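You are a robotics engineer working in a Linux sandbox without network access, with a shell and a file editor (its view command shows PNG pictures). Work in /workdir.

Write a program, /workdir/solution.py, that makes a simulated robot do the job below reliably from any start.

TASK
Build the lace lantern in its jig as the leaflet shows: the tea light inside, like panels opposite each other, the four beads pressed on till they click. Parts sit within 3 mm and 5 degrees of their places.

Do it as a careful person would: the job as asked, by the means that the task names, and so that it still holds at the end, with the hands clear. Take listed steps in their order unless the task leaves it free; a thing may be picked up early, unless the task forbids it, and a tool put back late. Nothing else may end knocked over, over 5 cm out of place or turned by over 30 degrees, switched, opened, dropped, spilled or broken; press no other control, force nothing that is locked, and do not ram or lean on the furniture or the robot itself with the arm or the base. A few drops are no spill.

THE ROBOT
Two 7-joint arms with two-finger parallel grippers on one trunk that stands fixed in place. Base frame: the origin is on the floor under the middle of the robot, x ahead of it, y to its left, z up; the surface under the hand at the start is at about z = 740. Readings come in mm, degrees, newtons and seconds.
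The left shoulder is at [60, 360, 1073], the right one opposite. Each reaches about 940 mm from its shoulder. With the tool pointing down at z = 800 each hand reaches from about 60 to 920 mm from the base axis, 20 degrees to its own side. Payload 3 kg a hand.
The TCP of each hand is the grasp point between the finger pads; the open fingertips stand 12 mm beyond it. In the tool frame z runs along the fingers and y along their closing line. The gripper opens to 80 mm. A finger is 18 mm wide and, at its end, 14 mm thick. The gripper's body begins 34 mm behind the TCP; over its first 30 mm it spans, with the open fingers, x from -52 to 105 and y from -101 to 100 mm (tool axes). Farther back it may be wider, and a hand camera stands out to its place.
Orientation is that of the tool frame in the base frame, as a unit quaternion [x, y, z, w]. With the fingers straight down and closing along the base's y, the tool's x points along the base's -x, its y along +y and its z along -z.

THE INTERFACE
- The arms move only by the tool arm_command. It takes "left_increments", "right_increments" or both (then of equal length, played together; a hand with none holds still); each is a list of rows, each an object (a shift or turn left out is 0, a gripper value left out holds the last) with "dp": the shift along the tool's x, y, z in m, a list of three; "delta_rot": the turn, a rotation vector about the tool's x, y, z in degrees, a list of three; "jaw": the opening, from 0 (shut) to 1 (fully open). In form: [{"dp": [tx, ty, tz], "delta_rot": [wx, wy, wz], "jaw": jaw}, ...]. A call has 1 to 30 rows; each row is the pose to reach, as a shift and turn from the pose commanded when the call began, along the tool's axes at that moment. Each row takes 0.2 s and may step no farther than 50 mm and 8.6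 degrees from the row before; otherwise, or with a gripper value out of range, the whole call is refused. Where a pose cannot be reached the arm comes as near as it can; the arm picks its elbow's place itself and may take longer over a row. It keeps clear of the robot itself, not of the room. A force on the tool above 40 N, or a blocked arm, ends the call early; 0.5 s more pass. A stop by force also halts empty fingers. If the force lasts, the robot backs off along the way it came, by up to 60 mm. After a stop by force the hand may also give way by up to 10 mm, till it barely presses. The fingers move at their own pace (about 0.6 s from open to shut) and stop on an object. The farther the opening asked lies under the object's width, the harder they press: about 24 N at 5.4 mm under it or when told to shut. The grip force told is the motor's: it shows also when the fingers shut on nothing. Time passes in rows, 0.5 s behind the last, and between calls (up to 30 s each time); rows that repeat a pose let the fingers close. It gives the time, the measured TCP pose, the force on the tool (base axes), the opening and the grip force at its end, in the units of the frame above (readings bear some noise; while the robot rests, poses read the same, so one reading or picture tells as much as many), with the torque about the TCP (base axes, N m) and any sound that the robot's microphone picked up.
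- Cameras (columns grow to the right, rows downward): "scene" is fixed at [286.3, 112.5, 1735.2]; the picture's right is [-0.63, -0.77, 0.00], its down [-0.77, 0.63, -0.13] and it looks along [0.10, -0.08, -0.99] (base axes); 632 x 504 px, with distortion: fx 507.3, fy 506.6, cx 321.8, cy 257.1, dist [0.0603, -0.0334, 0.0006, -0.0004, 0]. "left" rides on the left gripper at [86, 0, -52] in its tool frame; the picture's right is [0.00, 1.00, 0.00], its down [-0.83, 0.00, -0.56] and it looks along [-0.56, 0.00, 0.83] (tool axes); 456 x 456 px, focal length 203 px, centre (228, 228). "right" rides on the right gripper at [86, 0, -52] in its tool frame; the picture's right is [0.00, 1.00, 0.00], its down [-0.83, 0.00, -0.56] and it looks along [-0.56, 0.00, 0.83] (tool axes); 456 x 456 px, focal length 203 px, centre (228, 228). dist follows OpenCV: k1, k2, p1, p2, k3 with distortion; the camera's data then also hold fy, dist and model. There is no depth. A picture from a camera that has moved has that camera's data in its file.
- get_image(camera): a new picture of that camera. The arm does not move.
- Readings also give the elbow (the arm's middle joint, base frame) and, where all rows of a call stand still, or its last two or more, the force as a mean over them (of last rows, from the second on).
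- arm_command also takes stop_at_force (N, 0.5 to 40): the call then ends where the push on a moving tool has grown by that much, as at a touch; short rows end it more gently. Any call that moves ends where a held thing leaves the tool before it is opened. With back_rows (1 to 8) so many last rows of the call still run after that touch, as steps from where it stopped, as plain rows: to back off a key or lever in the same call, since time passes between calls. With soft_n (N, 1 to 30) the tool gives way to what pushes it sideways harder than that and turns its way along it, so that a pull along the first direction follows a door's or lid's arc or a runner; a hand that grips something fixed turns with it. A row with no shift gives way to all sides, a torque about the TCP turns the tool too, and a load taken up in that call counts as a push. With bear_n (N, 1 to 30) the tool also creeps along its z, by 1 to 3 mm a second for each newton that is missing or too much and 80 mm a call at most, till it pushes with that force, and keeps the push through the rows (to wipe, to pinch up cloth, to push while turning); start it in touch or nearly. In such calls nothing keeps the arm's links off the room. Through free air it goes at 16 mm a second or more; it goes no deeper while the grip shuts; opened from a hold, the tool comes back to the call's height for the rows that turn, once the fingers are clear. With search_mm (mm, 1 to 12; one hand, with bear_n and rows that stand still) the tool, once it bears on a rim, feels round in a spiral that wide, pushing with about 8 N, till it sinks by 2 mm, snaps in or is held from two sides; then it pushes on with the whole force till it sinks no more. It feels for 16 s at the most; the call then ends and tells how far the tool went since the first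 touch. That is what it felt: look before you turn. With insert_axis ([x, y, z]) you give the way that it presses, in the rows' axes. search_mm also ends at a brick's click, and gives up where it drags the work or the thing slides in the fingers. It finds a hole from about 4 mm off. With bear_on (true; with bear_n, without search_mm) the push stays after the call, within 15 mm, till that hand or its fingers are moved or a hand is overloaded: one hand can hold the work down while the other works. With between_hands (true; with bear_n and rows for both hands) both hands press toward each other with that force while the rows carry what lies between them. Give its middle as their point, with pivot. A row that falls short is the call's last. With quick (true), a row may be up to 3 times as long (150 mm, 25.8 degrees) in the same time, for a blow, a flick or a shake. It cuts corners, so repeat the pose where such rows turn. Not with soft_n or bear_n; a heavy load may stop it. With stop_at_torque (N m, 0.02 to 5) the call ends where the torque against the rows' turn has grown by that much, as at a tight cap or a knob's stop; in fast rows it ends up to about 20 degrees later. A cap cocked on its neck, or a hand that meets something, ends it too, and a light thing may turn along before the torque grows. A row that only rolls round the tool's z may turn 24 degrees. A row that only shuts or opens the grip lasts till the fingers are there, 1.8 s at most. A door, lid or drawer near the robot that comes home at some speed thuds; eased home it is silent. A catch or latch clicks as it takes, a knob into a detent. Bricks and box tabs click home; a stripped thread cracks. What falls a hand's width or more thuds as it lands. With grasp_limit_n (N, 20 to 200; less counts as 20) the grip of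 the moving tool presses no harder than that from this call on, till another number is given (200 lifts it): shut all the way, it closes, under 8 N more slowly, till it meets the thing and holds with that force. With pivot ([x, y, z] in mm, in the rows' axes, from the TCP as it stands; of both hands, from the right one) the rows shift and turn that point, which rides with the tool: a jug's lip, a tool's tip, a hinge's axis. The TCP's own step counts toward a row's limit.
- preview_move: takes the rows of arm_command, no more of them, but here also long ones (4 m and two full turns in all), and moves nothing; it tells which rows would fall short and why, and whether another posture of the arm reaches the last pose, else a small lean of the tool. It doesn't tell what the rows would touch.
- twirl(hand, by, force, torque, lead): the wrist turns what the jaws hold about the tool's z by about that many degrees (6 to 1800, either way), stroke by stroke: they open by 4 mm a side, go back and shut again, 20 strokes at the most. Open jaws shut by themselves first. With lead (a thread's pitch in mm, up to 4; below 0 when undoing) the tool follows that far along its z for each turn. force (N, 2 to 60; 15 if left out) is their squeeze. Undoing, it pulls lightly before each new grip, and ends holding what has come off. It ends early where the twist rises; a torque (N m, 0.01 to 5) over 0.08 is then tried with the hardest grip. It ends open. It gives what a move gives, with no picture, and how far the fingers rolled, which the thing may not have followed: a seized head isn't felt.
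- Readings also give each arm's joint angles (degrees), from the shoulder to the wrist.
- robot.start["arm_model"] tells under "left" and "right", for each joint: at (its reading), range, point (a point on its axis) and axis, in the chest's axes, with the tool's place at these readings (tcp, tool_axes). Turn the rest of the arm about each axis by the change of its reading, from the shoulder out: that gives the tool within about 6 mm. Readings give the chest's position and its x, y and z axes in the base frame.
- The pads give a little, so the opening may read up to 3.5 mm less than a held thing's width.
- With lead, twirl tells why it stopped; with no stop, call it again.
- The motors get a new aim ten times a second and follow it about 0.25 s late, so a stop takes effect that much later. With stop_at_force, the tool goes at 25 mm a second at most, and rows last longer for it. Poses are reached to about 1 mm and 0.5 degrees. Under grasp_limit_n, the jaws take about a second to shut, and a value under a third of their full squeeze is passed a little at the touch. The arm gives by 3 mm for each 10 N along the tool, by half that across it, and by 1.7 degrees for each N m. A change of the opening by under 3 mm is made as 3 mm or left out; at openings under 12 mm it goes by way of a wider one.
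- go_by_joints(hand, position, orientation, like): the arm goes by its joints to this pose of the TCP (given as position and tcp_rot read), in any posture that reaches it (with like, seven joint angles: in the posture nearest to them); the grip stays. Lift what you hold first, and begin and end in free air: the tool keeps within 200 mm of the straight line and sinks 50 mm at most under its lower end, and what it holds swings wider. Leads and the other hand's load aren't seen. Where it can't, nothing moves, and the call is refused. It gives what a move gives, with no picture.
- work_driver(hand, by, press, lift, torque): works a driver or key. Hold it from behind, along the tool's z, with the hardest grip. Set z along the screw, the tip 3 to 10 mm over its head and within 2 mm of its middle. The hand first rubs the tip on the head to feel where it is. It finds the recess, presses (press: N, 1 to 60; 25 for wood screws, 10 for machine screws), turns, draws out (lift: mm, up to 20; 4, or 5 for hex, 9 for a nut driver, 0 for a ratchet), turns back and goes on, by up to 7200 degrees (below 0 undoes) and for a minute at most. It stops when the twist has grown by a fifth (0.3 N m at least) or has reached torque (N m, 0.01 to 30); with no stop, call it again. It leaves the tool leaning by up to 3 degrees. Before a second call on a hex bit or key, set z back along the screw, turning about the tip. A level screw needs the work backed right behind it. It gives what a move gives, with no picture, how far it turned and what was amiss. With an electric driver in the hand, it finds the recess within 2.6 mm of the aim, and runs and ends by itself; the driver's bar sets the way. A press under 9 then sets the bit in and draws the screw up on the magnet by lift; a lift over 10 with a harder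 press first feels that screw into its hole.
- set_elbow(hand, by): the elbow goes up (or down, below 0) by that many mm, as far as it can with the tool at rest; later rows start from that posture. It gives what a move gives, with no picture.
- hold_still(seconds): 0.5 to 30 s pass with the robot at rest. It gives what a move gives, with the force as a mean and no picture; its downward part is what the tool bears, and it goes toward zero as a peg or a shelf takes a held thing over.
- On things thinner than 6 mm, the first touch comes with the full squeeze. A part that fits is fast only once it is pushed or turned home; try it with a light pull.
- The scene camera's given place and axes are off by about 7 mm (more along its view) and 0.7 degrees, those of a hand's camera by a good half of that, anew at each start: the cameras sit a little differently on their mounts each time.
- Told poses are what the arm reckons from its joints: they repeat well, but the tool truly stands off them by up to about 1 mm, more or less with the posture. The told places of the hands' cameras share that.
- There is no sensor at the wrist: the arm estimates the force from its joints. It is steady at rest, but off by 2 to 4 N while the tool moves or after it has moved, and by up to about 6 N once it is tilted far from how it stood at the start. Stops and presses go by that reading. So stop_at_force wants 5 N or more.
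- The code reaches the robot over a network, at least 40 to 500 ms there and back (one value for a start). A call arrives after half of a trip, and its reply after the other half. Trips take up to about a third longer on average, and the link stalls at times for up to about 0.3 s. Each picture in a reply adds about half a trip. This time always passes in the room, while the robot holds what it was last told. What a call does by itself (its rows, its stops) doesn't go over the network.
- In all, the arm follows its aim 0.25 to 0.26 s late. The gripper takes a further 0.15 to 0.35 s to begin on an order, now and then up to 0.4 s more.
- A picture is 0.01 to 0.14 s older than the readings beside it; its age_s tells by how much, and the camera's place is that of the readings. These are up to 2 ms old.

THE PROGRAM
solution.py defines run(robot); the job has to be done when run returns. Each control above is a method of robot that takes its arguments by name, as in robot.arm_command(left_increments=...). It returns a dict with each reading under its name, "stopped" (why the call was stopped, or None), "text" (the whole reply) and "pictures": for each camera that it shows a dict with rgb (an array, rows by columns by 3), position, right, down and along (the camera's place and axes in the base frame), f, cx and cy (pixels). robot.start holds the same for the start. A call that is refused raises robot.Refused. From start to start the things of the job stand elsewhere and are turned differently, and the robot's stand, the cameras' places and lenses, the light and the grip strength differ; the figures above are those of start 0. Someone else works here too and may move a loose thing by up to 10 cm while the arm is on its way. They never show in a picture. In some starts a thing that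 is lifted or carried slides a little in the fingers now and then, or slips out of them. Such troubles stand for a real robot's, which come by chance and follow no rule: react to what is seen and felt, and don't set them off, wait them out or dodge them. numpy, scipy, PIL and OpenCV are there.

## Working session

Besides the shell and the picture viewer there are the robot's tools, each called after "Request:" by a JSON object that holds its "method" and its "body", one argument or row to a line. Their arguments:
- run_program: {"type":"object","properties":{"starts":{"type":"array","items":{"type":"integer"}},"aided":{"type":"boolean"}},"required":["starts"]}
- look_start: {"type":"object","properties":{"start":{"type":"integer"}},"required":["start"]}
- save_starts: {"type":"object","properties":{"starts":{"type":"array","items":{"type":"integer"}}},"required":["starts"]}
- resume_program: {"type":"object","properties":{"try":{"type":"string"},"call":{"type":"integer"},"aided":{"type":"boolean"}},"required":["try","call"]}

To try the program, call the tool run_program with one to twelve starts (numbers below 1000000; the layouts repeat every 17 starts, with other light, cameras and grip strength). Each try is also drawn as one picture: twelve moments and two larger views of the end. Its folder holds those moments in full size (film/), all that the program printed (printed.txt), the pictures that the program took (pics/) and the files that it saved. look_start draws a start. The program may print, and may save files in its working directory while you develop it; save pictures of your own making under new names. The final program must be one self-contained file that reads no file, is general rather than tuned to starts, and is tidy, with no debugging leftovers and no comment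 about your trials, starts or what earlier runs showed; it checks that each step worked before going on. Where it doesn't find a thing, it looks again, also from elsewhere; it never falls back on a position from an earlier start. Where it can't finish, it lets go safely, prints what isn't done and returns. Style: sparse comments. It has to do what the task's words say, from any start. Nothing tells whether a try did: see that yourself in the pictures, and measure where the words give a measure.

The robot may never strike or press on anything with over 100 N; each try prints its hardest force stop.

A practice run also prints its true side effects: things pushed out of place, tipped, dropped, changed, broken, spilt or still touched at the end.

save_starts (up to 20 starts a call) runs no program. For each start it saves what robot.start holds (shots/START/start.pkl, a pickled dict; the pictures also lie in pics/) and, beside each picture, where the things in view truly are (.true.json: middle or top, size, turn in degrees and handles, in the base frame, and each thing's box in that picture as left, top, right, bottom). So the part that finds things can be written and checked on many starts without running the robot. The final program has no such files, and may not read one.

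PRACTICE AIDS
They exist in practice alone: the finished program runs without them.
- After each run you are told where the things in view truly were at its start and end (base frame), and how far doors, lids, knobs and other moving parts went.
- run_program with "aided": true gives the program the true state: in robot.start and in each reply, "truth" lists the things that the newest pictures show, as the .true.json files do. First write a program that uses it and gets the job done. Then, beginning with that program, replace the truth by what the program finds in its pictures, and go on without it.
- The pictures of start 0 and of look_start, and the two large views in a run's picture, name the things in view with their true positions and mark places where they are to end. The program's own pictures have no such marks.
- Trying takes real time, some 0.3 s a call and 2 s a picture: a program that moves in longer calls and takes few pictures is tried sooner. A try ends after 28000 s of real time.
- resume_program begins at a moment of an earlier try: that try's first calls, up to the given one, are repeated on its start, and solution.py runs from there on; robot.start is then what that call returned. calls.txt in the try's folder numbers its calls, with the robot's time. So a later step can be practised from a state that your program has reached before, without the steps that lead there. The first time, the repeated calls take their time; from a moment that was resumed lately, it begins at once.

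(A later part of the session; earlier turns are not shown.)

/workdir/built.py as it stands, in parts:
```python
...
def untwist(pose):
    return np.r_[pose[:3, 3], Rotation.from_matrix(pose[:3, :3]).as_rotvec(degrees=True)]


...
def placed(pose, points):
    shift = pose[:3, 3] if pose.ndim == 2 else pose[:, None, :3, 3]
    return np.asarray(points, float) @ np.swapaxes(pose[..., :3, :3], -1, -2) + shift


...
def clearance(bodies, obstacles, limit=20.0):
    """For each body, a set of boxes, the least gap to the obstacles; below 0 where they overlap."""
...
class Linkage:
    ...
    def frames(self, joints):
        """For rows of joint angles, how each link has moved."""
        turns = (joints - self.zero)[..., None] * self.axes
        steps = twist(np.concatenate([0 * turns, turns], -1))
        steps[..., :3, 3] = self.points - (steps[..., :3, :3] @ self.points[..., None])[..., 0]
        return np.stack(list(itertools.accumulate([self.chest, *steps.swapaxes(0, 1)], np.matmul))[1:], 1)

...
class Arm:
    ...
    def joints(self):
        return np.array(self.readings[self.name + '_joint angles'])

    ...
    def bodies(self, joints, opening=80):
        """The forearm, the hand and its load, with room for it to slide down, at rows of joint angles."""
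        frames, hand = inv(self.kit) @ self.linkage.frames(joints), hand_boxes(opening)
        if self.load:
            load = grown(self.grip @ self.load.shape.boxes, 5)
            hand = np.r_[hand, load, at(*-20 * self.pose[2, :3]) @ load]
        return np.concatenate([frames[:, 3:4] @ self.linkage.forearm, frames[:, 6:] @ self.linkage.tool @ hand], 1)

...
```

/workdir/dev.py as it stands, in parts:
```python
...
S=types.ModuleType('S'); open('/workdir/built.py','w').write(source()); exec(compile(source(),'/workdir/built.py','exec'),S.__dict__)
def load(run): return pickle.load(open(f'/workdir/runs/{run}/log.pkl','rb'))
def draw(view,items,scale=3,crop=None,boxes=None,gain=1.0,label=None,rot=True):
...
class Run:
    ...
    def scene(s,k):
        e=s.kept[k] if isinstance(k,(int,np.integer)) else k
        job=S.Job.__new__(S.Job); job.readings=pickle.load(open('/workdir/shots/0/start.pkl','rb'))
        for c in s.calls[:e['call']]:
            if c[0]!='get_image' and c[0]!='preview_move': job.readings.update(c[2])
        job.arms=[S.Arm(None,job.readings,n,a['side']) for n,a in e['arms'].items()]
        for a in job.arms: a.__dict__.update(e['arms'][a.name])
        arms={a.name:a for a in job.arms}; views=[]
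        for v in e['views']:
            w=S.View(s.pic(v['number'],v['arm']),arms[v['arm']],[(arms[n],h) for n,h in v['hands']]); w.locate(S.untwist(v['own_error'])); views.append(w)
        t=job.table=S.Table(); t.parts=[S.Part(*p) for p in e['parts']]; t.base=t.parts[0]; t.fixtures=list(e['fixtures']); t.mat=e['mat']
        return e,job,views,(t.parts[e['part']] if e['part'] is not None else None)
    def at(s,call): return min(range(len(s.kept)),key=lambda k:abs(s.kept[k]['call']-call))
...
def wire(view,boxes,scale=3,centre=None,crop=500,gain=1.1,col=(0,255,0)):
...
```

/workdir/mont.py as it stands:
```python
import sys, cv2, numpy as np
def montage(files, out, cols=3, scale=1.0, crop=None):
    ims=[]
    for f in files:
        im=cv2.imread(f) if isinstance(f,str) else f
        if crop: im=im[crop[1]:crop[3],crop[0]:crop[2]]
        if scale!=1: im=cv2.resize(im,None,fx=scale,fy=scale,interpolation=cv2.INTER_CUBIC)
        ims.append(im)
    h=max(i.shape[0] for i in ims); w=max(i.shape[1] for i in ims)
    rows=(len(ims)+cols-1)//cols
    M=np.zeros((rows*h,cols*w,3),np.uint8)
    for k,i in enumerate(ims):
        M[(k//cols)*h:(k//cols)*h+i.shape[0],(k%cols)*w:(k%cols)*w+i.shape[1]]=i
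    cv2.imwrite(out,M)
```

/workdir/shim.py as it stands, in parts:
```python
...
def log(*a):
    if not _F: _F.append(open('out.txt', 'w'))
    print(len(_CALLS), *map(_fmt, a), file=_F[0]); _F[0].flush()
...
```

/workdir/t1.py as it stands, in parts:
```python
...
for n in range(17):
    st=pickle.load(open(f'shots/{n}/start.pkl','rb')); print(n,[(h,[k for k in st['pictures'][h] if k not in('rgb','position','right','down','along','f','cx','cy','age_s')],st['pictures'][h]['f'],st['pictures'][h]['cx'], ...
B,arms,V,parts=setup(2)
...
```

View /workdir/v/a.png

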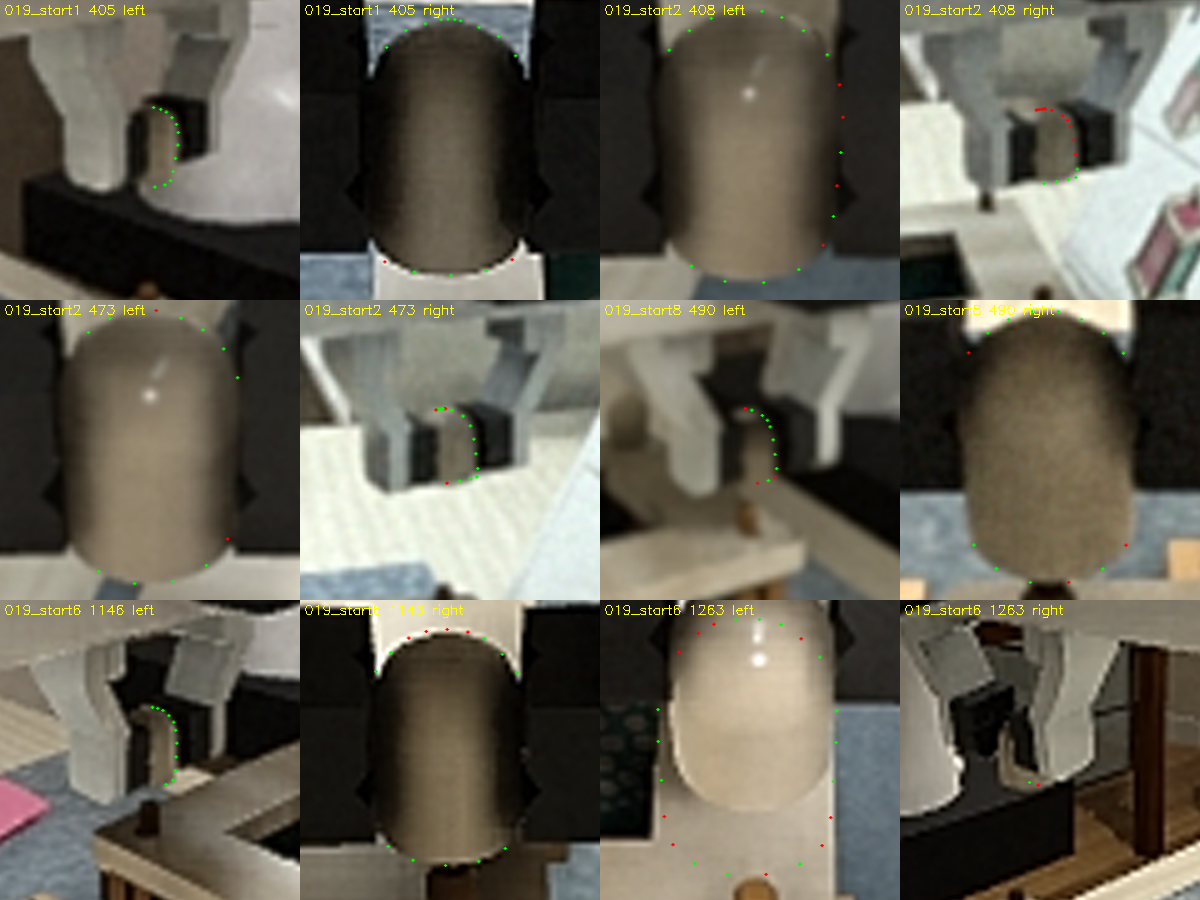

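```bash
cd /workdir && python3 - <<'EOF'
from dev import *
R=Run('019_start5'); ims=[]
e,job,views,part=R.scene(R.at(636))
print(S.untwist(job.table.fixtures[4]@np.diag([1/30,1/330,1/172.5,1])))
for v in views: ims.append(wire(v,[job.table.fixtures[4],job.table.mat],3,np.array([199,-251,-18]),400,1.1))
im=cv2.imread(sorted(glob.glob('runs/019_start5/film/*'))[-3]); print([f.split('/')[-1] for f in sorted(glob.glob('runs/019_start5/film/*'))],im.shape)
montage(ims,'v/a.png',4); 
a=cv2.imread('v/a.png'); b=cv2.resize(im,None,fx=1.5,fy=1.5); W=max(a.shape[1],b.shape[1]); pad=lambda x:cv2.copyMakeBorder(x,0,0,0,W-x.shape[1],0)
cv2.imwrite('v/a.png',np.vstack([pad(a),pad(b)]))
EOF
```

```text
[265.86   9.55  74.55  -1.54  29.47   5.87]
['00_0s.png', '01_51s.png', '02_111s.png', '03_214s.png', '04_351s.png', '05_488s.png', '06_751s.png', '07_989s.png', '08_1230s.png', '09_1523s.png', '10_1796s.png', '11_2173s.png'] (400, 640, 3)
```

View /workdir/v/a.png

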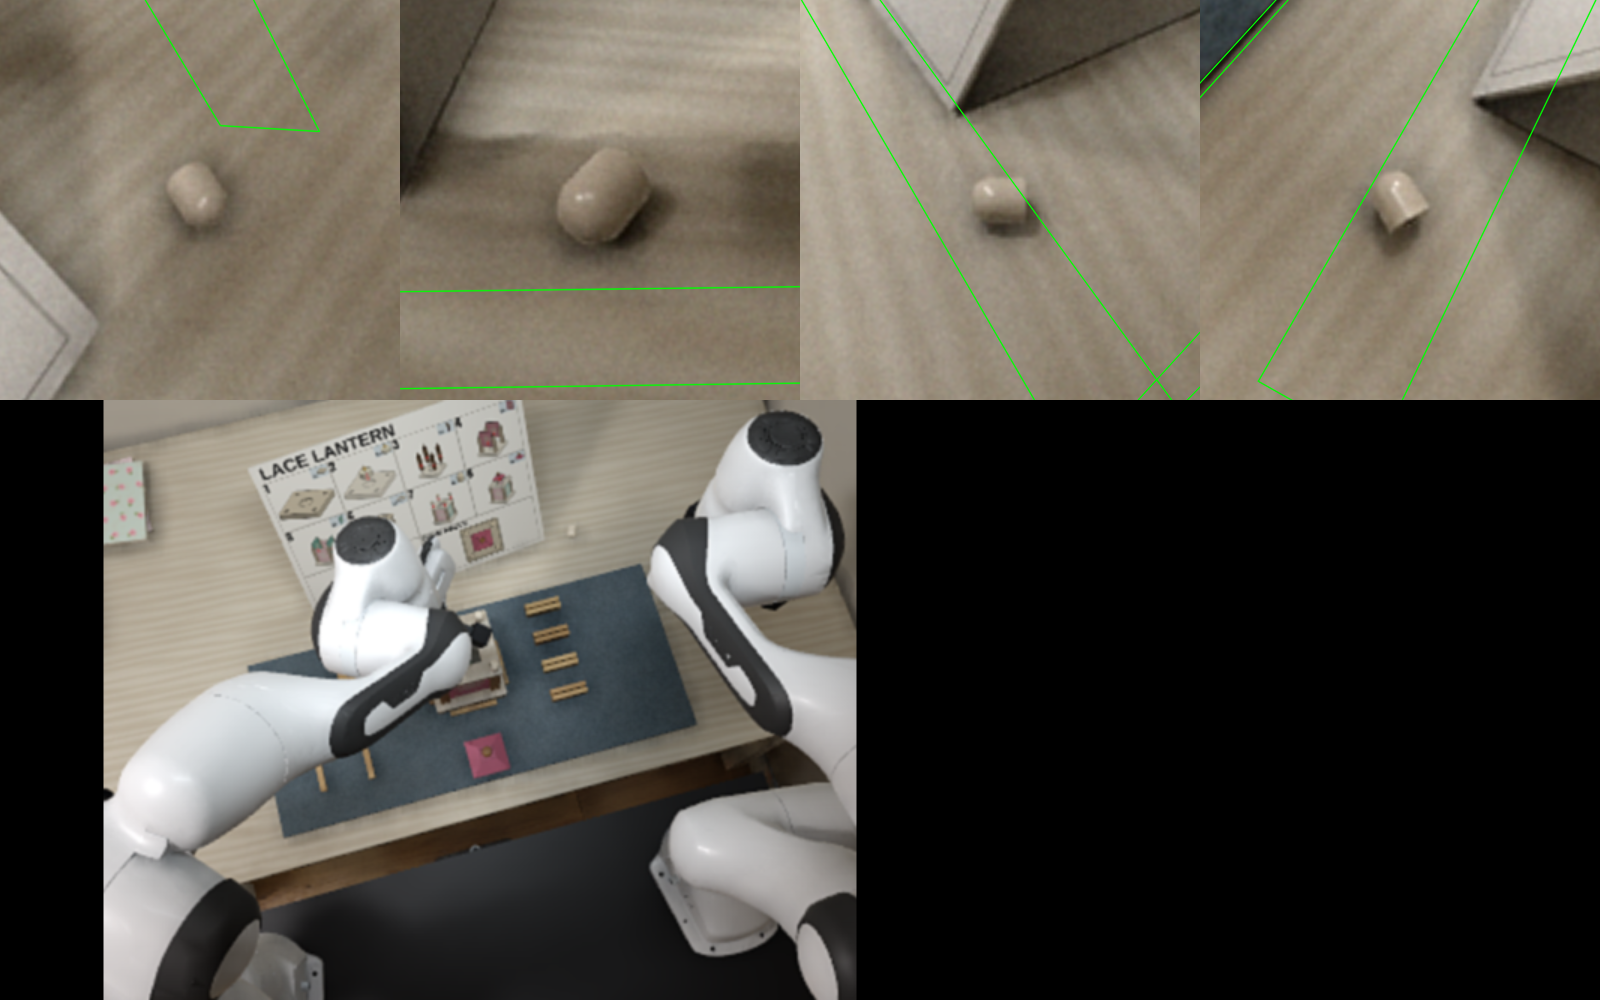

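```bash
cd /workdir && python3 - <<'EOF'
from dev import *
import re
from numpy.linalg import norm,inv
st=pickle.load(open('shots/0/start.pkl','rb')); arms=[S.Arm(None,st,'left',1),S.Arm(None,st,'right',-1)]
for a in arms: a.kit=np.eye(4)
rows=[]; kinds={}
def pts(a,q):
    L=a.linkage; F=L.frames(np.array([q]))[0]; P=[S.placed(F[k],L.points[k]) for k in (1,2,3,4,6)]; T=F[6]@L.tool
    return np.array(P+[S.placed(T,[0,0,-105]),S.placed(T,[0,0,-70]),S.placed(T,[0,0,0])]),T
for d in sorted(glob.glob('runs/019*')):
    C=pickle.load(open(d+'/log.pkl','rb'))['calls']; seen=set()
    for k,(n,kw,r) in enumerate(C):
        for m in re.findall(r'row \d+: ([a-z\' ]+)',r['text']): kinds[n,m]=kinds.get((n,m),0)+1
        if 'left_elbow' not in r or n=='get_image': continue
        q=[np.array(r[a.name+'_joint angles']) for a in arms]; key=tuple(np.r_[q[0],q[1]]//3); blk='other arm' in r['text']
        if key in seen and not blk: continue
        seen.add(key)
        if norm(np.subtract(r['left_position'],r['right_position']))>450: continue
        B=[a.bodies(x[None])[0] for a,x in zip(arms,q)]
        G=np.array([[S.clearance(b[None,None],c[None],300.)[0] for c in B[1][[0,7,11,12]]] for b in B[0][[0,7,11,12]]])
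        rows.append((G.min(),blk,d[9:],k+1,np.unravel_index(G.argmin(),G.shape),q[0].round(),q[1].round()))
print(kinds); rows.sort(key=lambda r:r[0])
for r in rows[:14]: print('%.0f'%r[0],*r[1:4],np.array(r[4]))
print('blocked',*['%.0f %s %d %s'%(r[0],r[2],r[3],np.array(r[4])) for r in rows if r[1]][:30],sep='|'); print(np.percentile([r[0] for r in rows],[5,10,25,50]))
EOF
```

```text
{('arm_command', 'joint '): 5, ('arm_command', 'the arm would meet the other arm'): 84, ('arm_command', "the arm would meet the robot's body"): 6}
20 False start2 504 [3 1]
21 False start8 341 [0 1]
23 False start2 418 [3 1]
24 False start2 474 [3 1]
24 False start2 416 [3 1]
24 False start2 409 [3 1]
24 False start2 413 [3 1]
24 False start8 499 [1 3]
25 False start2 497 [3 1]
25 False start2 480 [3 1]
25 False start1 558 [1 3]
25 False start2 484 [3 1]
25 False start2 412 [3 1]
25 False start2 533 [3 1]
blocked|28 start2 262 [1 0]|28 start2 263 [1 0]|36 start10 233 [1 0]|36 start10 234 [1 0]|36 start10 235 [1 0]|36 start10 236 [1 0]|36 start10 237 [1 0]|36 start10 238 [1 0]|36 start10 239 [1 0]|36 start10 240 [1 0]|36 start10 241 [1 0]|36 start10 242 [1 0]|36 start10 243 [1 0]|36 start10 244 [1 0]|36 start10 245 [1 0]|36 start10 246 [1 0]|36 start10 247 [1 0]|36 start10 248 [1 0]|36 start10 249 [1 0]|36 start10 250 [1 0]|36 start10 251 [1 0]|36 start10 252 [1 0]|36 start10 253 [1 0]|36 start10 254 [1 0]|36 start10 255 [1 0]|36 start10 256 [1 0]|36 start10 257 [1 0]|36 start10 258 [1 0]|36 start10 259 [1 0]|36 start10 260 [1 0]
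[36.37 41.1  69.33 89.3 ]
```

```bash
cd /workdir && wc -l src/*.py && cat src/a_geo.py
```

```text
  238 src/a_geo.py
  280 src/b_see.py
   96 src/c_find.py
  184 src/d_arm.py
  299 src/e_kit.py
  443 src/f_job.py
 1540 total
"""Builds the lace lantern in its jig, in the order of the leaflet.

The hand cameras are calibrated on the lantern's base. Every part is found by matching a model of its
edges to the pictures, is measured again in the fingers, and is checked in its place.
Lengths are in mm and angles in degrees. Poses are 4x4 matrices in the kit frame, whose origin is the
middle of the base's top face.
"""
import collections
import contextlib
import itertools

import cv2
import numpy as np
from numpy.linalg import inv, norm
from scipy.spatial import KDTree
from scipy.spatial.transform import Rotation

cv2.setNumThreads(1)

SURFACE_HEIGHT = 740.0
MAT_Z, TABLE_Z = -18.0, -26.0
SOCKET, POST_TOP, PIN_TOP, FRAME_TOP = 42.0, 98.0, 115.0, 106.0
UP = np.array([0.0, 0.0, 1.0])
NOTHING = np.zeros((0, 4, 4))


# Geometry

def twist(vector):
    """Poses from rows of a shift and a rotation vector."""
    vector = np.array(vector, float)
    flat = vector.reshape(-1, 6)
    poses = np.tile(np.eye(4), (len(flat), 1, 1))
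    poses[:, :3, :3] = Rotation.from_rotvec(flat[:, 3:], degrees=True).as_matrix()
    poses[:, :3, 3] = flat[:, :3]
    return poses.reshape(vector.shape[:-1] + (4, 4))


def untwist(pose):
    return np.r_[pose[:3, 3], Rotation.from_matrix(pose[:3, :3]).as_rotvec(degrees=True)]


def at(x=0.0, y=0.0, z=0.0, yaw=0.0, pitch=0.0, roll=0.0):
    pose = np.eye(4)
    pose[:3, :3] = Rotation.from_euler('ZYX', [yaw, pitch, roll], degrees=True).as_matrix()
    pose[:3, 3] = x, y, z
    return pose


def tool_pose(position, yaw=0.0, lean=0.0):
    """Fingers down; at yaw 0 the camera is on the robot's side, and a lean swings the fingers away from it."""
    return at(*position, yaw, 180.0 - lean)


def apart(one, other):
    return norm(untwist(inv(one) @ other))


def raised(pose, heights):
    return twist(np.outer(heights, [0, 0, 1, 0, 0, 0])) @ pose


def placed(pose, points):
    shift = pose[:3, 3] if pose.ndim == 2 else pose[:, None, :3, 3]
    return np.asarray(points, float) @ np.swapaxes(pose[..., :3, :3], -1, -2) + shift


def unit(vectors):
    return vectors / np.maximum(norm(vectors, axis=-1, keepdims=True), 1e-9)


def grid(*axes):
    return np.stack(np.meshgrid(*axes, indexing='ij'), -1).reshape(-1, len(axes)).astype(float)


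def box(x0, x1, y0, y1, z0, z1):
    """A box as the affine map of the cube from -1 to 1."""
    return at((x0 + x1) / 2, (y0 + y1) / 2, (z0 + z1) / 2) @ np.diag([(x1 - x0) / 2, (y1 - y0) / 2, (z1 - z0) / 2, 1])


def column(half, z0, z1):
    return box(-half, half, -half, half, z0, z1)


def grown(boxes, margin):
    boxes = np.array(boxes)
    boxes[..., :3, :3] *= 1 + margin / norm(boxes[..., :3, :3], axis=-2, keepdims=True)
    return boxes


def clearance(bodies, obstacles, limit=20.0):
    """For each body, a set of boxes, the least gap to the obstacles; below 0 where they overlap."""
    result = np.full(len(bodies), limit)
    spread = np.abs(bodies[..., :3, :3]).sum(-1)[:, :, None] + np.abs(obstacles[:, :3, :3]).sum(-1)
    apart = np.abs(bodies[:, :, None, :3, 3] - obstacles[:, :3, 3]) - spread
    body, piece, other = np.nonzero(apart.max(-1) < limit)
    a, b = bodies[body, piece, :3], obstacles[other, :3]
    arms = np.concatenate([a[..., :3], b[..., :3]], -1)
    own = unit(arms.transpose(0, 2, 1))
    axes = unit(np.concatenate([own, np.cross(own[:, :3, None], own[:, None, 3:]).reshape(-1, 9, 3)], 1))
    gaps = np.abs(axes @ (a[..., 3:] - b[..., 3:]))[..., 0] - np.abs(axes @ arms).sum(-1)
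    np.minimum.at(result, body, np.where(norm(axes, axis=-1) > 0.5, gaps, -np.inf).max(1, initial=-np.inf))
    return result


def first_hit(eye, rays, boxes):
    """How many ray lengths from the eye each ray enters a box."""
    nearest, rays = np.full(len(rays), np.inf, np.float32), np.ascontiguousarray(rays.T, np.float32)
    middles = np.float32(boxes[:, :3, 3] - eye)
    tangents = (middles ** 2).sum(1) - (boxes[:, :3, :3] ** 2).sum((1, 2))
    near = middles @ (rays / norm(rays, axis=0)) > np.where(tangents > 0, np.abs(tangents) ** 0.5, -np.inf)[:, None]
    for back, some in zip(np.float32(inv(boxes[near.any(1)])), map(np.flatnonzero, near[near.any(1)])):
        start, way = np.float32(placed(back, eye))[:, None], back[:3, :3] @ rays.take(some, 1) + 1e-12
        low, high = (-1 - start) / way, (1 - start) / way
        enter, leave = np.minimum(low, high).max(0), np.maximum(low, high).min(0)
        hit = (enter > 0) & (enter < np.minimum(leave, nearest[some]))
        nearest[some[hit]] = enter[hit]
    return nearest


# Models of the parts

def rectangle(half_x, half_y=None, x=0.0, y=0.0):
    return np.array([[1, -1], [1, 1], [-1, 1], [-1, -1]]) * [half_x, half_y or half_x] + [x, y]


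def circle(radius=1.0, sides=20, x=0.0, y=0.0):
    angles = np.arange(sides) * 2 * np.pi / sides
    return radius / np.cos(0.8 * np.pi / sides) * np.c_[np.cos(angles), np.sin(angles)] + [x, y]


def loft(outline, *rings, spacing=6.0):
    """Samples of the outer edges of an outline scaled at each (height, scale); a clockwise one is a hole.

    A sample holds its point, its stretch of the edge and the normals of the two faces.
    """
    corners = np.array([np.c_[outline * scale, np.full(len(outline), z)] for z, scale in rings])
    onward = np.roll(corners, -1, 1)
    walls = unit(np.cross(onward[:-1] - corners[:-1], corners[1:] - corners[:-1]))
    caps = np.broadcast_to(UP, walls[:1].shape)
    faces = np.concatenate([-caps, walls, caps])
    edges = np.concatenate([np.stack([corners, onward, faces[1:], faces[:-1]], 2),
                            np.stack([corners[:-1], corners[1:], np.roll(walls, 1, 1), walls], 2)])
    samples = []
    for start, end, left, right in edges.reshape(-1, 4, 3):
        if np.cross(left, right) @ (end - start) > 1e-6:
            count = int(np.ceil(norm(end - start) / spacing))
            step = (end - start) / count
            samples += [[start + (k + 0.5) * step, step, left, right] for k in range(count)]
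    return samples


def prism(outline, z0, z1, spacing=6.0):
    return loft(outline, (z0, 1), (z1, 1), spacing=spacing)


CORNERS = SOCKET * np.array([[1, -1], [-1, -1], [1, 1], [-1, 1]])


class Shape:
    """Edges by colour for the cameras, boxes for the planner, and the part's turns about its own axis."""

    def __init__(self, edges, boxes, core, turns, step, solid=None):
        self.colours, self.boxes, self.core, self.step = tuple(edges), np.array(boxes), np.array(core, float), step
        self.solid = grown(boxes if solid is None else solid, -0.3)
        self.tints = np.repeat(range(len(edges)), [len(group) for group in edges.values()])
        self.points, self.stretch, self.left, self.right = np.array(sum(edges.values(), []), np.float32).transpose(1, 0, 2)
        self.sharp = (self.left * self.right).sum(1) < 0.75
        self.lots = np.random.default_rng(0).random(len(self.points))
        self.middle = (self.points.min(0) + self.points.max(0)) / 2
        self.radius = norm(self.points - self.middle, axis=1).max()
        self.turns = np.array([at(yaw=360 * k / turns) for k in range(turns)])
        self.round = turns > 4


def base_shape():
    sockets = [edge for x, y in CORNERS for edge in prism(rectangle(5.3, 5.3, x, y)[::-1], -3, 0, 4)]
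    edges = prism(rectangle(60), -3, 0) + sockets + prism(circle(20)[::-1], -3, 0)
    edges = [edge for edge in edges if edge[0][2] == 0 and np.abs(edge[0][:2]).min() < 55]
    return Shape({'pale': edges}, [column(60, MAT_Z, 0)], grid([-30, 0, 30], [-30, 0, 30], [0]), 4, 10)


def post_shape():
    side = np.array([[8, -8], [8, -1.7], [4, -1.7], [4, 1.7], [8, 1.7]])
    grooved = np.vstack([side @ at(yaw=90 * k)[:2, :2].T for k in range(4)])
    edges = prism(rectangle(5), -12, -1) + prism(grooved, 0, POST_TOP, 8)
    edges = [edge for edge in edges if edge[0][2] != -1]
    edges += loft(circle(3, 12), (POST_TOP + 2, 1), (PIN_TOP - 1.5, 1), (PIN_TOP, 0.6), spacing=4)
    boxes = [column(5, -12, 0), column(8, 0, POST_TOP), column(3, POST_TOP, PIN_TOP)]
    return Shape({'brown': edges}, boxes, grid([0], [0], [49, 5, 27, 71, 93]), 4, 4, boxes[:2])


def panel_shape(colour):
    return Shape({colour: prism(rectangle(37.4, 0.95), 0, 95.7)}, [box(-37.5, 37.5, -0.9, 0.9, 0, 96)],
                 grid([-31, 31], [0], [50, 25, 72]), 2, 4)


def frame_shape():
    edges = [edge for edge in prism(rectangle(54), 0, 8, 8) if np.abs(edge[0][:2]).min() < 50]
    edges += prism(rectangle(27)[::-1], 0, 8, 8)
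    edges += [edge for x, y in CORNERS for edge in prism(circle(3.7, 8, x, y)[::-1], 0, 8)]
    return Shape({'pale': edges}, [at(yaw=90 * k) @ box(27, 54, -54, 54, 0, 8) for k in range(4)],
                 [placed(at(yaw=90 * k), [40, y, 8]) for k in range(4) for y in (-20, 20)], 4, 8)


def light_shape():
    edges = {'pale': prism(circle(19, 24), 0, 18.3), 'amber': loft(circle(1, 12), (19, 2.7), (24.5, 4.7), (38, 0.8), spacing=3)}
    boxes = [at(yaw=45 * k) @ box(-18, 18, -7.5, 7.5, 0, 18) for k in range(4)] + [column(4.5, 18, 38)]
    return Shape(edges, boxes, grid([-10, 10], [-10, 10], [12]), 24, 5, grown(boxes, -1))


def bead_shape():
    dome = [(12.2 + 7.4 * np.sin(a), 8 * np.cos(a)) for a in np.radians([0, 27, 54, 80])]
    return Shape({'pale': loft(circle(1, 14), (0, 8), *dome)}, [column(8, 0, 19)], [[0, 0, 10]], 24, 3, [column(5, 0, 15)])


def roof_shape():
    edges = {'pink': loft(rectangle(1), (0, 26), (6, 26), (6, 31), (8, 31), (28, 12)),
             'brown': loft(circle(1, 12), (34, 8), (44.7, 8), (46.2, 6.5))}
    boxes = [column(26, 0, 6), column(31, 6, 15), column(24, 15, 22), column(17, 22, 28), column(8, 28, 46)]
    return Shape(edges, boxes, grid([-15, 15], [-15, 15], [14]), 4, 6,
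                 [column(26, 0, 6), column(31, 6, 8), column(21, 8, 18), column(12, 18, 28), column(5, 28, 46)])


BASE = base_shape()
SHAPES = {'base': BASE, 'tea light': light_shape(), 'post': post_shape(), 'pink panel': panel_shape('pink'),
          'teal panel': panel_shape('teal'), 'frame': frame_shape(), 'bead': bead_shape(), 'roof': roof_shape()}


def hand_boxes(opening, tip=12.0):
    """The gripper, its camera and the wrist in the tool frame."""
    half = opening / 2
    fingers = [at(yaw=turn) @ piece for piece in (box(-9, 9, half, half + 14, -6, tip),
                                                   box(-10, 10, half + 3, half + 20, -18, -6),
                                                   box(-11, 11, half + 9, half + 28, -34, -18)) for turn in (0, 180)]
    return np.array(fingers + [box(-31, 31, -101, 101, -105, -34), box(-53, -30, -24, 24, -80, -41),
                               box(68, 112, -24, 24, -84, -42), box(30, 90, -15, 15, -110, -70),
                               column(50, -170, -105), column(80, -290, -170)])
```

```bash
cd /workdir && cat src/d_arm.py && cat shim.py build.py
```

```text
# The arms

class Setback(Exception):
    """A step did not work; the job looks again and makes another attempt."""


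class Linkage:
    """An arm's joints, from the model that the robot gives; poses are in the base frame."""

    def __init__(self, readings, name):
        model = readings['arm_model'][name]
        self.zero, self.limits, self.points, self.axes = (np.array(model[key]) for key in ('at', 'range', 'point', 'axis'))
        self.chest, self.tool = at(*readings['chest position']), at(*model['tcp'])
        self.chest[:3, :3], self.tool[:3, :3] = np.transpose(readings['chest axes']), np.transpose(model['tool_axes'])
        along, across = unit(self.points[4] - self.points[3]), self.axes[3]
        elbow = at(*self.points[3])
        elbow[:3, :3] = np.c_[np.cross(across, along), across, along]
        self.forearm = elbow @ column(75, -60, norm(self.points[4] - self.points[3]) + 40)
        self.seeds = grid(range(-20, 81, 20), (-25, 5, 35), [0], (90, 120, 150), (-70, 0, 70), (25, 60, 95), range(-195, 106, 50))
        self.seeded = KDTree(self.features(self.frames(self.seeds)[:, -1] @ self.tool))

    @staticmethod
    def features(poses):
        return (poses[:, :3] * [150, 150, 300, 1]).reshape(-1, 12)

    def frames(self, joints):
        """For rows of joint angles, how each link has moved."""
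        turns = (joints - self.zero)[..., None] * self.axes
        steps = twist(np.concatenate([0 * turns, turns], -1))
        steps[..., :3, 3] = self.points - (steps[..., :3, :3] @ self.points[..., None])[..., 0]
        return np.stack(list(itertools.accumulate([self.chest, *steps.swapaxes(0, 1)], np.matmul))[1:], 1)

    def solve(self, poses):
        """Joint angles for each pose, with the elbow up and not swung out; NaN where there are none."""
        joints = self.seeds[self.seeded.query(self.features(poses))[1]]
        upright = np.array([0, 0, 1, 0, 0.03, 0, 0])
        for damping in np.geomspace(10, 0.02, 10):
            frames = self.frames(joints)
            tools, turned = frames[:, -1] @ self.tool, frames[..., :3, :3]
            axes = (turned @ self.axes[..., None])[..., 0]
            levers = tools[:, None, :3, 3] - (turned @ self.points[..., None])[..., 0] - frames[..., :3, 3]
            slopes = np.concatenate([np.radians(np.cross(axes, levers)), 4 * axes], -1)
            turn = Rotation.from_matrix(poses[:, :3, :3] @ tools[:, :3, :3].swapaxes(1, 2))
            error = np.c_[(poses - tools)[:, :3, 3], 4 * turn.as_rotvec(degrees=True)]
            step = np.linalg.solve(slopes @ slopes.swapaxes(1, 2) + damping * np.diag(upright + 0.2),
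                                   slopes @ error[..., None] - (damping * upright * joints)[..., None])
            joints = np.clip(joints + np.clip(step[..., 0], -25, 25), *(self.limits + [6, -6]).T)
        return np.where(norm(error, axis=1, keepdims=True) < 2, joints, np.nan)


class Arm:
    def __init__(self, robot, readings, name, side):
        self.robot, self.readings, self.name, self.side = robot, readings, name, side
        self.linkage = Linkage(readings, name)
        self.kit = at(550, 0, SURFACE_HEIGHT - TABLE_Z)
        self.mount, self.offset, self.birch = np.eye(4), np.zeros(3), np.float32([0.03, -0.09])
        self.load = self.grip = self.origin = None
        self.snapped = self.dropped = False
        self.mishaps = []

    @property
    def told(self):
        pose = at(*self.readings[self.name + '_position'])
        pose[:3, :3] = Rotation.from_quat(self.readings[self.name + '_tcp_rot']).as_matrix()
        return pose

    @property
    def pose(self):
        return inv(self.kit) @ self.told

    @property
    def opening(self):
        return self.readings[self.name + '_gripper_width']

    @property
    def joints(self):
        return np.array(self.readings[self.name + '_joint angles'])

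    def postures(self, poses):
        return self.linkage.solve(self.kit @ poses) if len(poses) else np.zeros((0, 7))

    def bodies(self, joints, opening=80):
        """The forearm, the hand and its load, with room for it to slide down, at rows of joint angles."""
        frames, hand = inv(self.kit) @ self.linkage.frames(joints), hand_boxes(opening)
        if self.load:
            load = grown(self.grip @ self.load.shape.boxes, 5)
            hand = np.r_[hand, load, at(*-20 * self.pose[2, :3]) @ load]
        return np.concatenate([frames[:, 3:4] @ self.linkage.forearm, frames[:, 6:] @ self.linkage.tool @ hand], 1)

    def strain(self, poses):
        """How awkward each pose is for the arm; infinite where it is out of reach."""
        joints = self.postures(poses)
        share = np.abs(joints - self.linkage.limits.mean(1)) / np.ptp(self.linkage.limits, axis=1) * 2
        costs = 2 * (share ** 10).sum(1) + share[:, 6] + np.abs(joints[:, 0]) / 40 + np.abs(joints[:, 2]) / 15
        costs += np.maximum(20 - joints[:, 5], 0) / 20 + np.maximum(-self.side * poses[:, 1, 3] - 60, 0) / 40
        for mishap in self.mishaps:
            costs += 3 * (norm(Linkage.features(poses - mishap), axis=1) < 70)
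        return np.nan_to_num(costs, nan=np.inf)

    def path(self, *stops, step=45.0, turn=5.8):
        """Poses that ease along straight lines through the stops."""
        poses, start = [], self.pose
        for end in stops:
            change = untwist(inv(start) @ end)
            count = int(np.ceil(1.25 * max(norm(change[:3]) / step, norm(change[3:]) / turn, 0.1)))
            shares = np.arange(1, count + 1) / count
            poses += list(start @ twist(np.outer(shares - 0.04 * np.sin(2 * np.pi * shares), change))) + [end]
            start = end
        return poses

    def rows(self, poses, origin, jaw=None):
        changes = [untwist(inv(origin) @ pose) for pose in poses]
        grip = {} if jaw is None else {'jaw': float(np.clip(jaw / 80, 0, 1))}
        return {self.name + '_increments': [dict(dp=list(c[:3] / 1000), delta_rot=list(c[3:]), **grip) for c in changes]}

    def command(self, control, **arguments):
        """Calls one of the robot's controls; tells whether something stopped it."""
        try:
            self.readings.update(control(**arguments))
        except self.robot.Refused as refusal:
            raise Setback(f'a move was refused: {refusal}')
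        stopped = self.readings['stopped']
        if stopped and 'as was asked' not in stopped: log('STOPPED', self.name, stopped[:110], untwist(self.pose)[:3])  #dbg
        self.snapped |= 'snap' in self.readings['text'].partition('heard:')[2]
        if self.load and (self.opening < 0.5 or 'left the tool' in (stopped or '')):
            self.dropped = True
            raise Setback('it slipped out of the fingers')
        return bool(stopped)

    def play(self, poses, jaw=None, **options):
        """Runs through the poses; tells whether something stopped the tool."""
        origin = self.pose
        for k in range(0, len(poses), 30):
            if self.command(self.robot.arm_command, **self.rows(poses[k:k + 30], origin, jaw), **options):
                return True
            origin = poses[k:k + 30][-1]
        return False

    def go(self, *stops, **pace):
        """A straight move through free air."""
        for _ in range(2):
            if self.play(self.path(*stops, **pace)):
                raise Setback('the arm was stopped on its way')
            if apart(stops[-1], self.pose) < 3:
                return
            stops = stops[-1:]
        raise Setback('the arm fell short')

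    def swing(self, pose, joints):
        told = self.kit @ pose
        if self.command(self.robot.go_by_joints, hand=self.name, position=list(told[:3, 3]), like=list(joints),
                        orientation=list(Rotation.from_matrix(told[:3, :3]).as_quat())):
            raise Setback('the arm was stopped on its way')

    def reaches(self, pose):
        return 'fall short' not in self.robot.preview_move(**self.rows([pose], self.pose))['text']

    def shifts(self, *offsets, **options):
        """Runs through these offsets from where the tool stands, without turning it."""
        return self.play([at(*offset) @ self.pose for offset in offsets], **options)

    def lift(self, height, step=15):
        self.go(at(z=height) @ self.pose, step=step)

    def lower(self, depth, force, step=1.5):
        return self.shifts(*np.linspace(0, -depth, int(depth / step) + 2)[1:, None] * UP, stop_at_force=force)

    def feel_in(self):
        """Feels round for a hole under the held part."""
        self.play([self.pose] * 3, bear_n=6, search_mm=3, insert_axis=list(-self.pose[2, :3]))

    def settle(self, tip, target, across, along):
        """Brings a point that rides with the tool to its target within these tolerances, arriving from above."""
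        for gain in (0.8, 0.6, 0.5, 0.4, 0.4):
            error = target - placed(self.pose, tip)
            if norm(error[:2]) < across and abs(error[2]) < along:
                break
            self.shifts(*[gain * error + lift * UP for lift in (2, 2, 1, 0)])

    def set_jaw(self, opening):
        self.load, self.dropped = None, False
        self.play([self.pose], opening)


import pickle as _pickle, traceback as _tb, time as _time
np.set_printoptions(precision=2, suppress=True, linewidth=250)
_KEPT, _CALLS, _F = [], [], []
def _fmt(a):
    if isinstance(a, (float, np.floating)): return '%.2f' % a
    if isinstance(a, (list, tuple)): return '[' + ', '.join(map(_fmt, a)) + ']'
    return ' '.join(str(a).split())
def log(*a):
    if not _F: _F.append(open('out.txt', 'w'))
    print(len(_CALLS), *map(_fmt, a), file=_F[0]); _F[0].flush()
def keep(tag, job, views, part=None, **data):
    _KEPT.append(dict(tag=tag, call=len(_CALLS), arms={a.name: dict(kit=a.kit, mount=a.mount, offset=a.offset, birch=a.birch, side=a.side) for a in job.arms},
                      views=[dict(number=v.number, arm=v.arm.name, hands=[(a.name, h) for a, h in v.told_hands], own_error=v.own_error) for v in views],
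                      parts=[(p.name, p.pose.copy(), p.score, p.seat) for p in job.table.parts], part=job.table.parts.index(part) if part in job.table.parts else None,
                      name=part and part.name, fixtures=list(job.table.fixtures), mat=job.table.mat, **data))
class _Rec:
    def __init__(s, robot): s.r, s.start, s.Refused = robot, robot.start, robot.Refused
    def __getattr__(s, name):
        def call(**kw):
            out = getattr(s.r, name)(**kw)
            _CALLS.append((name, {k: v for k, v in kw.items() if 'increments' not in k}, dict(out, pictures={c: {k: v for k, v in p.items() if k != 'rgb'} for c, p in out['pictures'].items()})))
            for p in out['pictures'].values(): p['number'] = len(_CALLS)
            if 'heard' in out['text']: log('HEARD', [l for l in out['text'].split('\n') if l.startswith('heard')])
            return out
        return call
_run = run
def run(robot):
    import cProfile, resource
    pr = cProfile.Profile()
    try:
        pr.runcall(_run, _Rec(robot))
    except Exception:
        log(_tb.format_exc()); print(_tb.format_exc()[-600:])
    finally:
        log('cpu', _time.process_time(), resource.getrusage(0).ru_maxrss / 1e3); pr.dump_stats('prof.out')
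        _pickle.dump(dict(kept=_KEPT, calls=_CALLS), open('log.pkl', 'wb'))
import sys, glob
src=''.join(open(f).read() for f in sorted(glob.glob('/workdir/src/*.py')))
if 'final' in sys.argv: src=''.join(l for l in src.splitlines(True) if not l.rstrip().endswith('#dbg'))
else: src+=open('/workdir/shim.py').read()+''.join(open(f).read() for f in sys.argv[1:])
compile(src,'solution.py','exec'); open('/workdir/solution.py','w').write(src); print(src.count('\n'),'lines')
```

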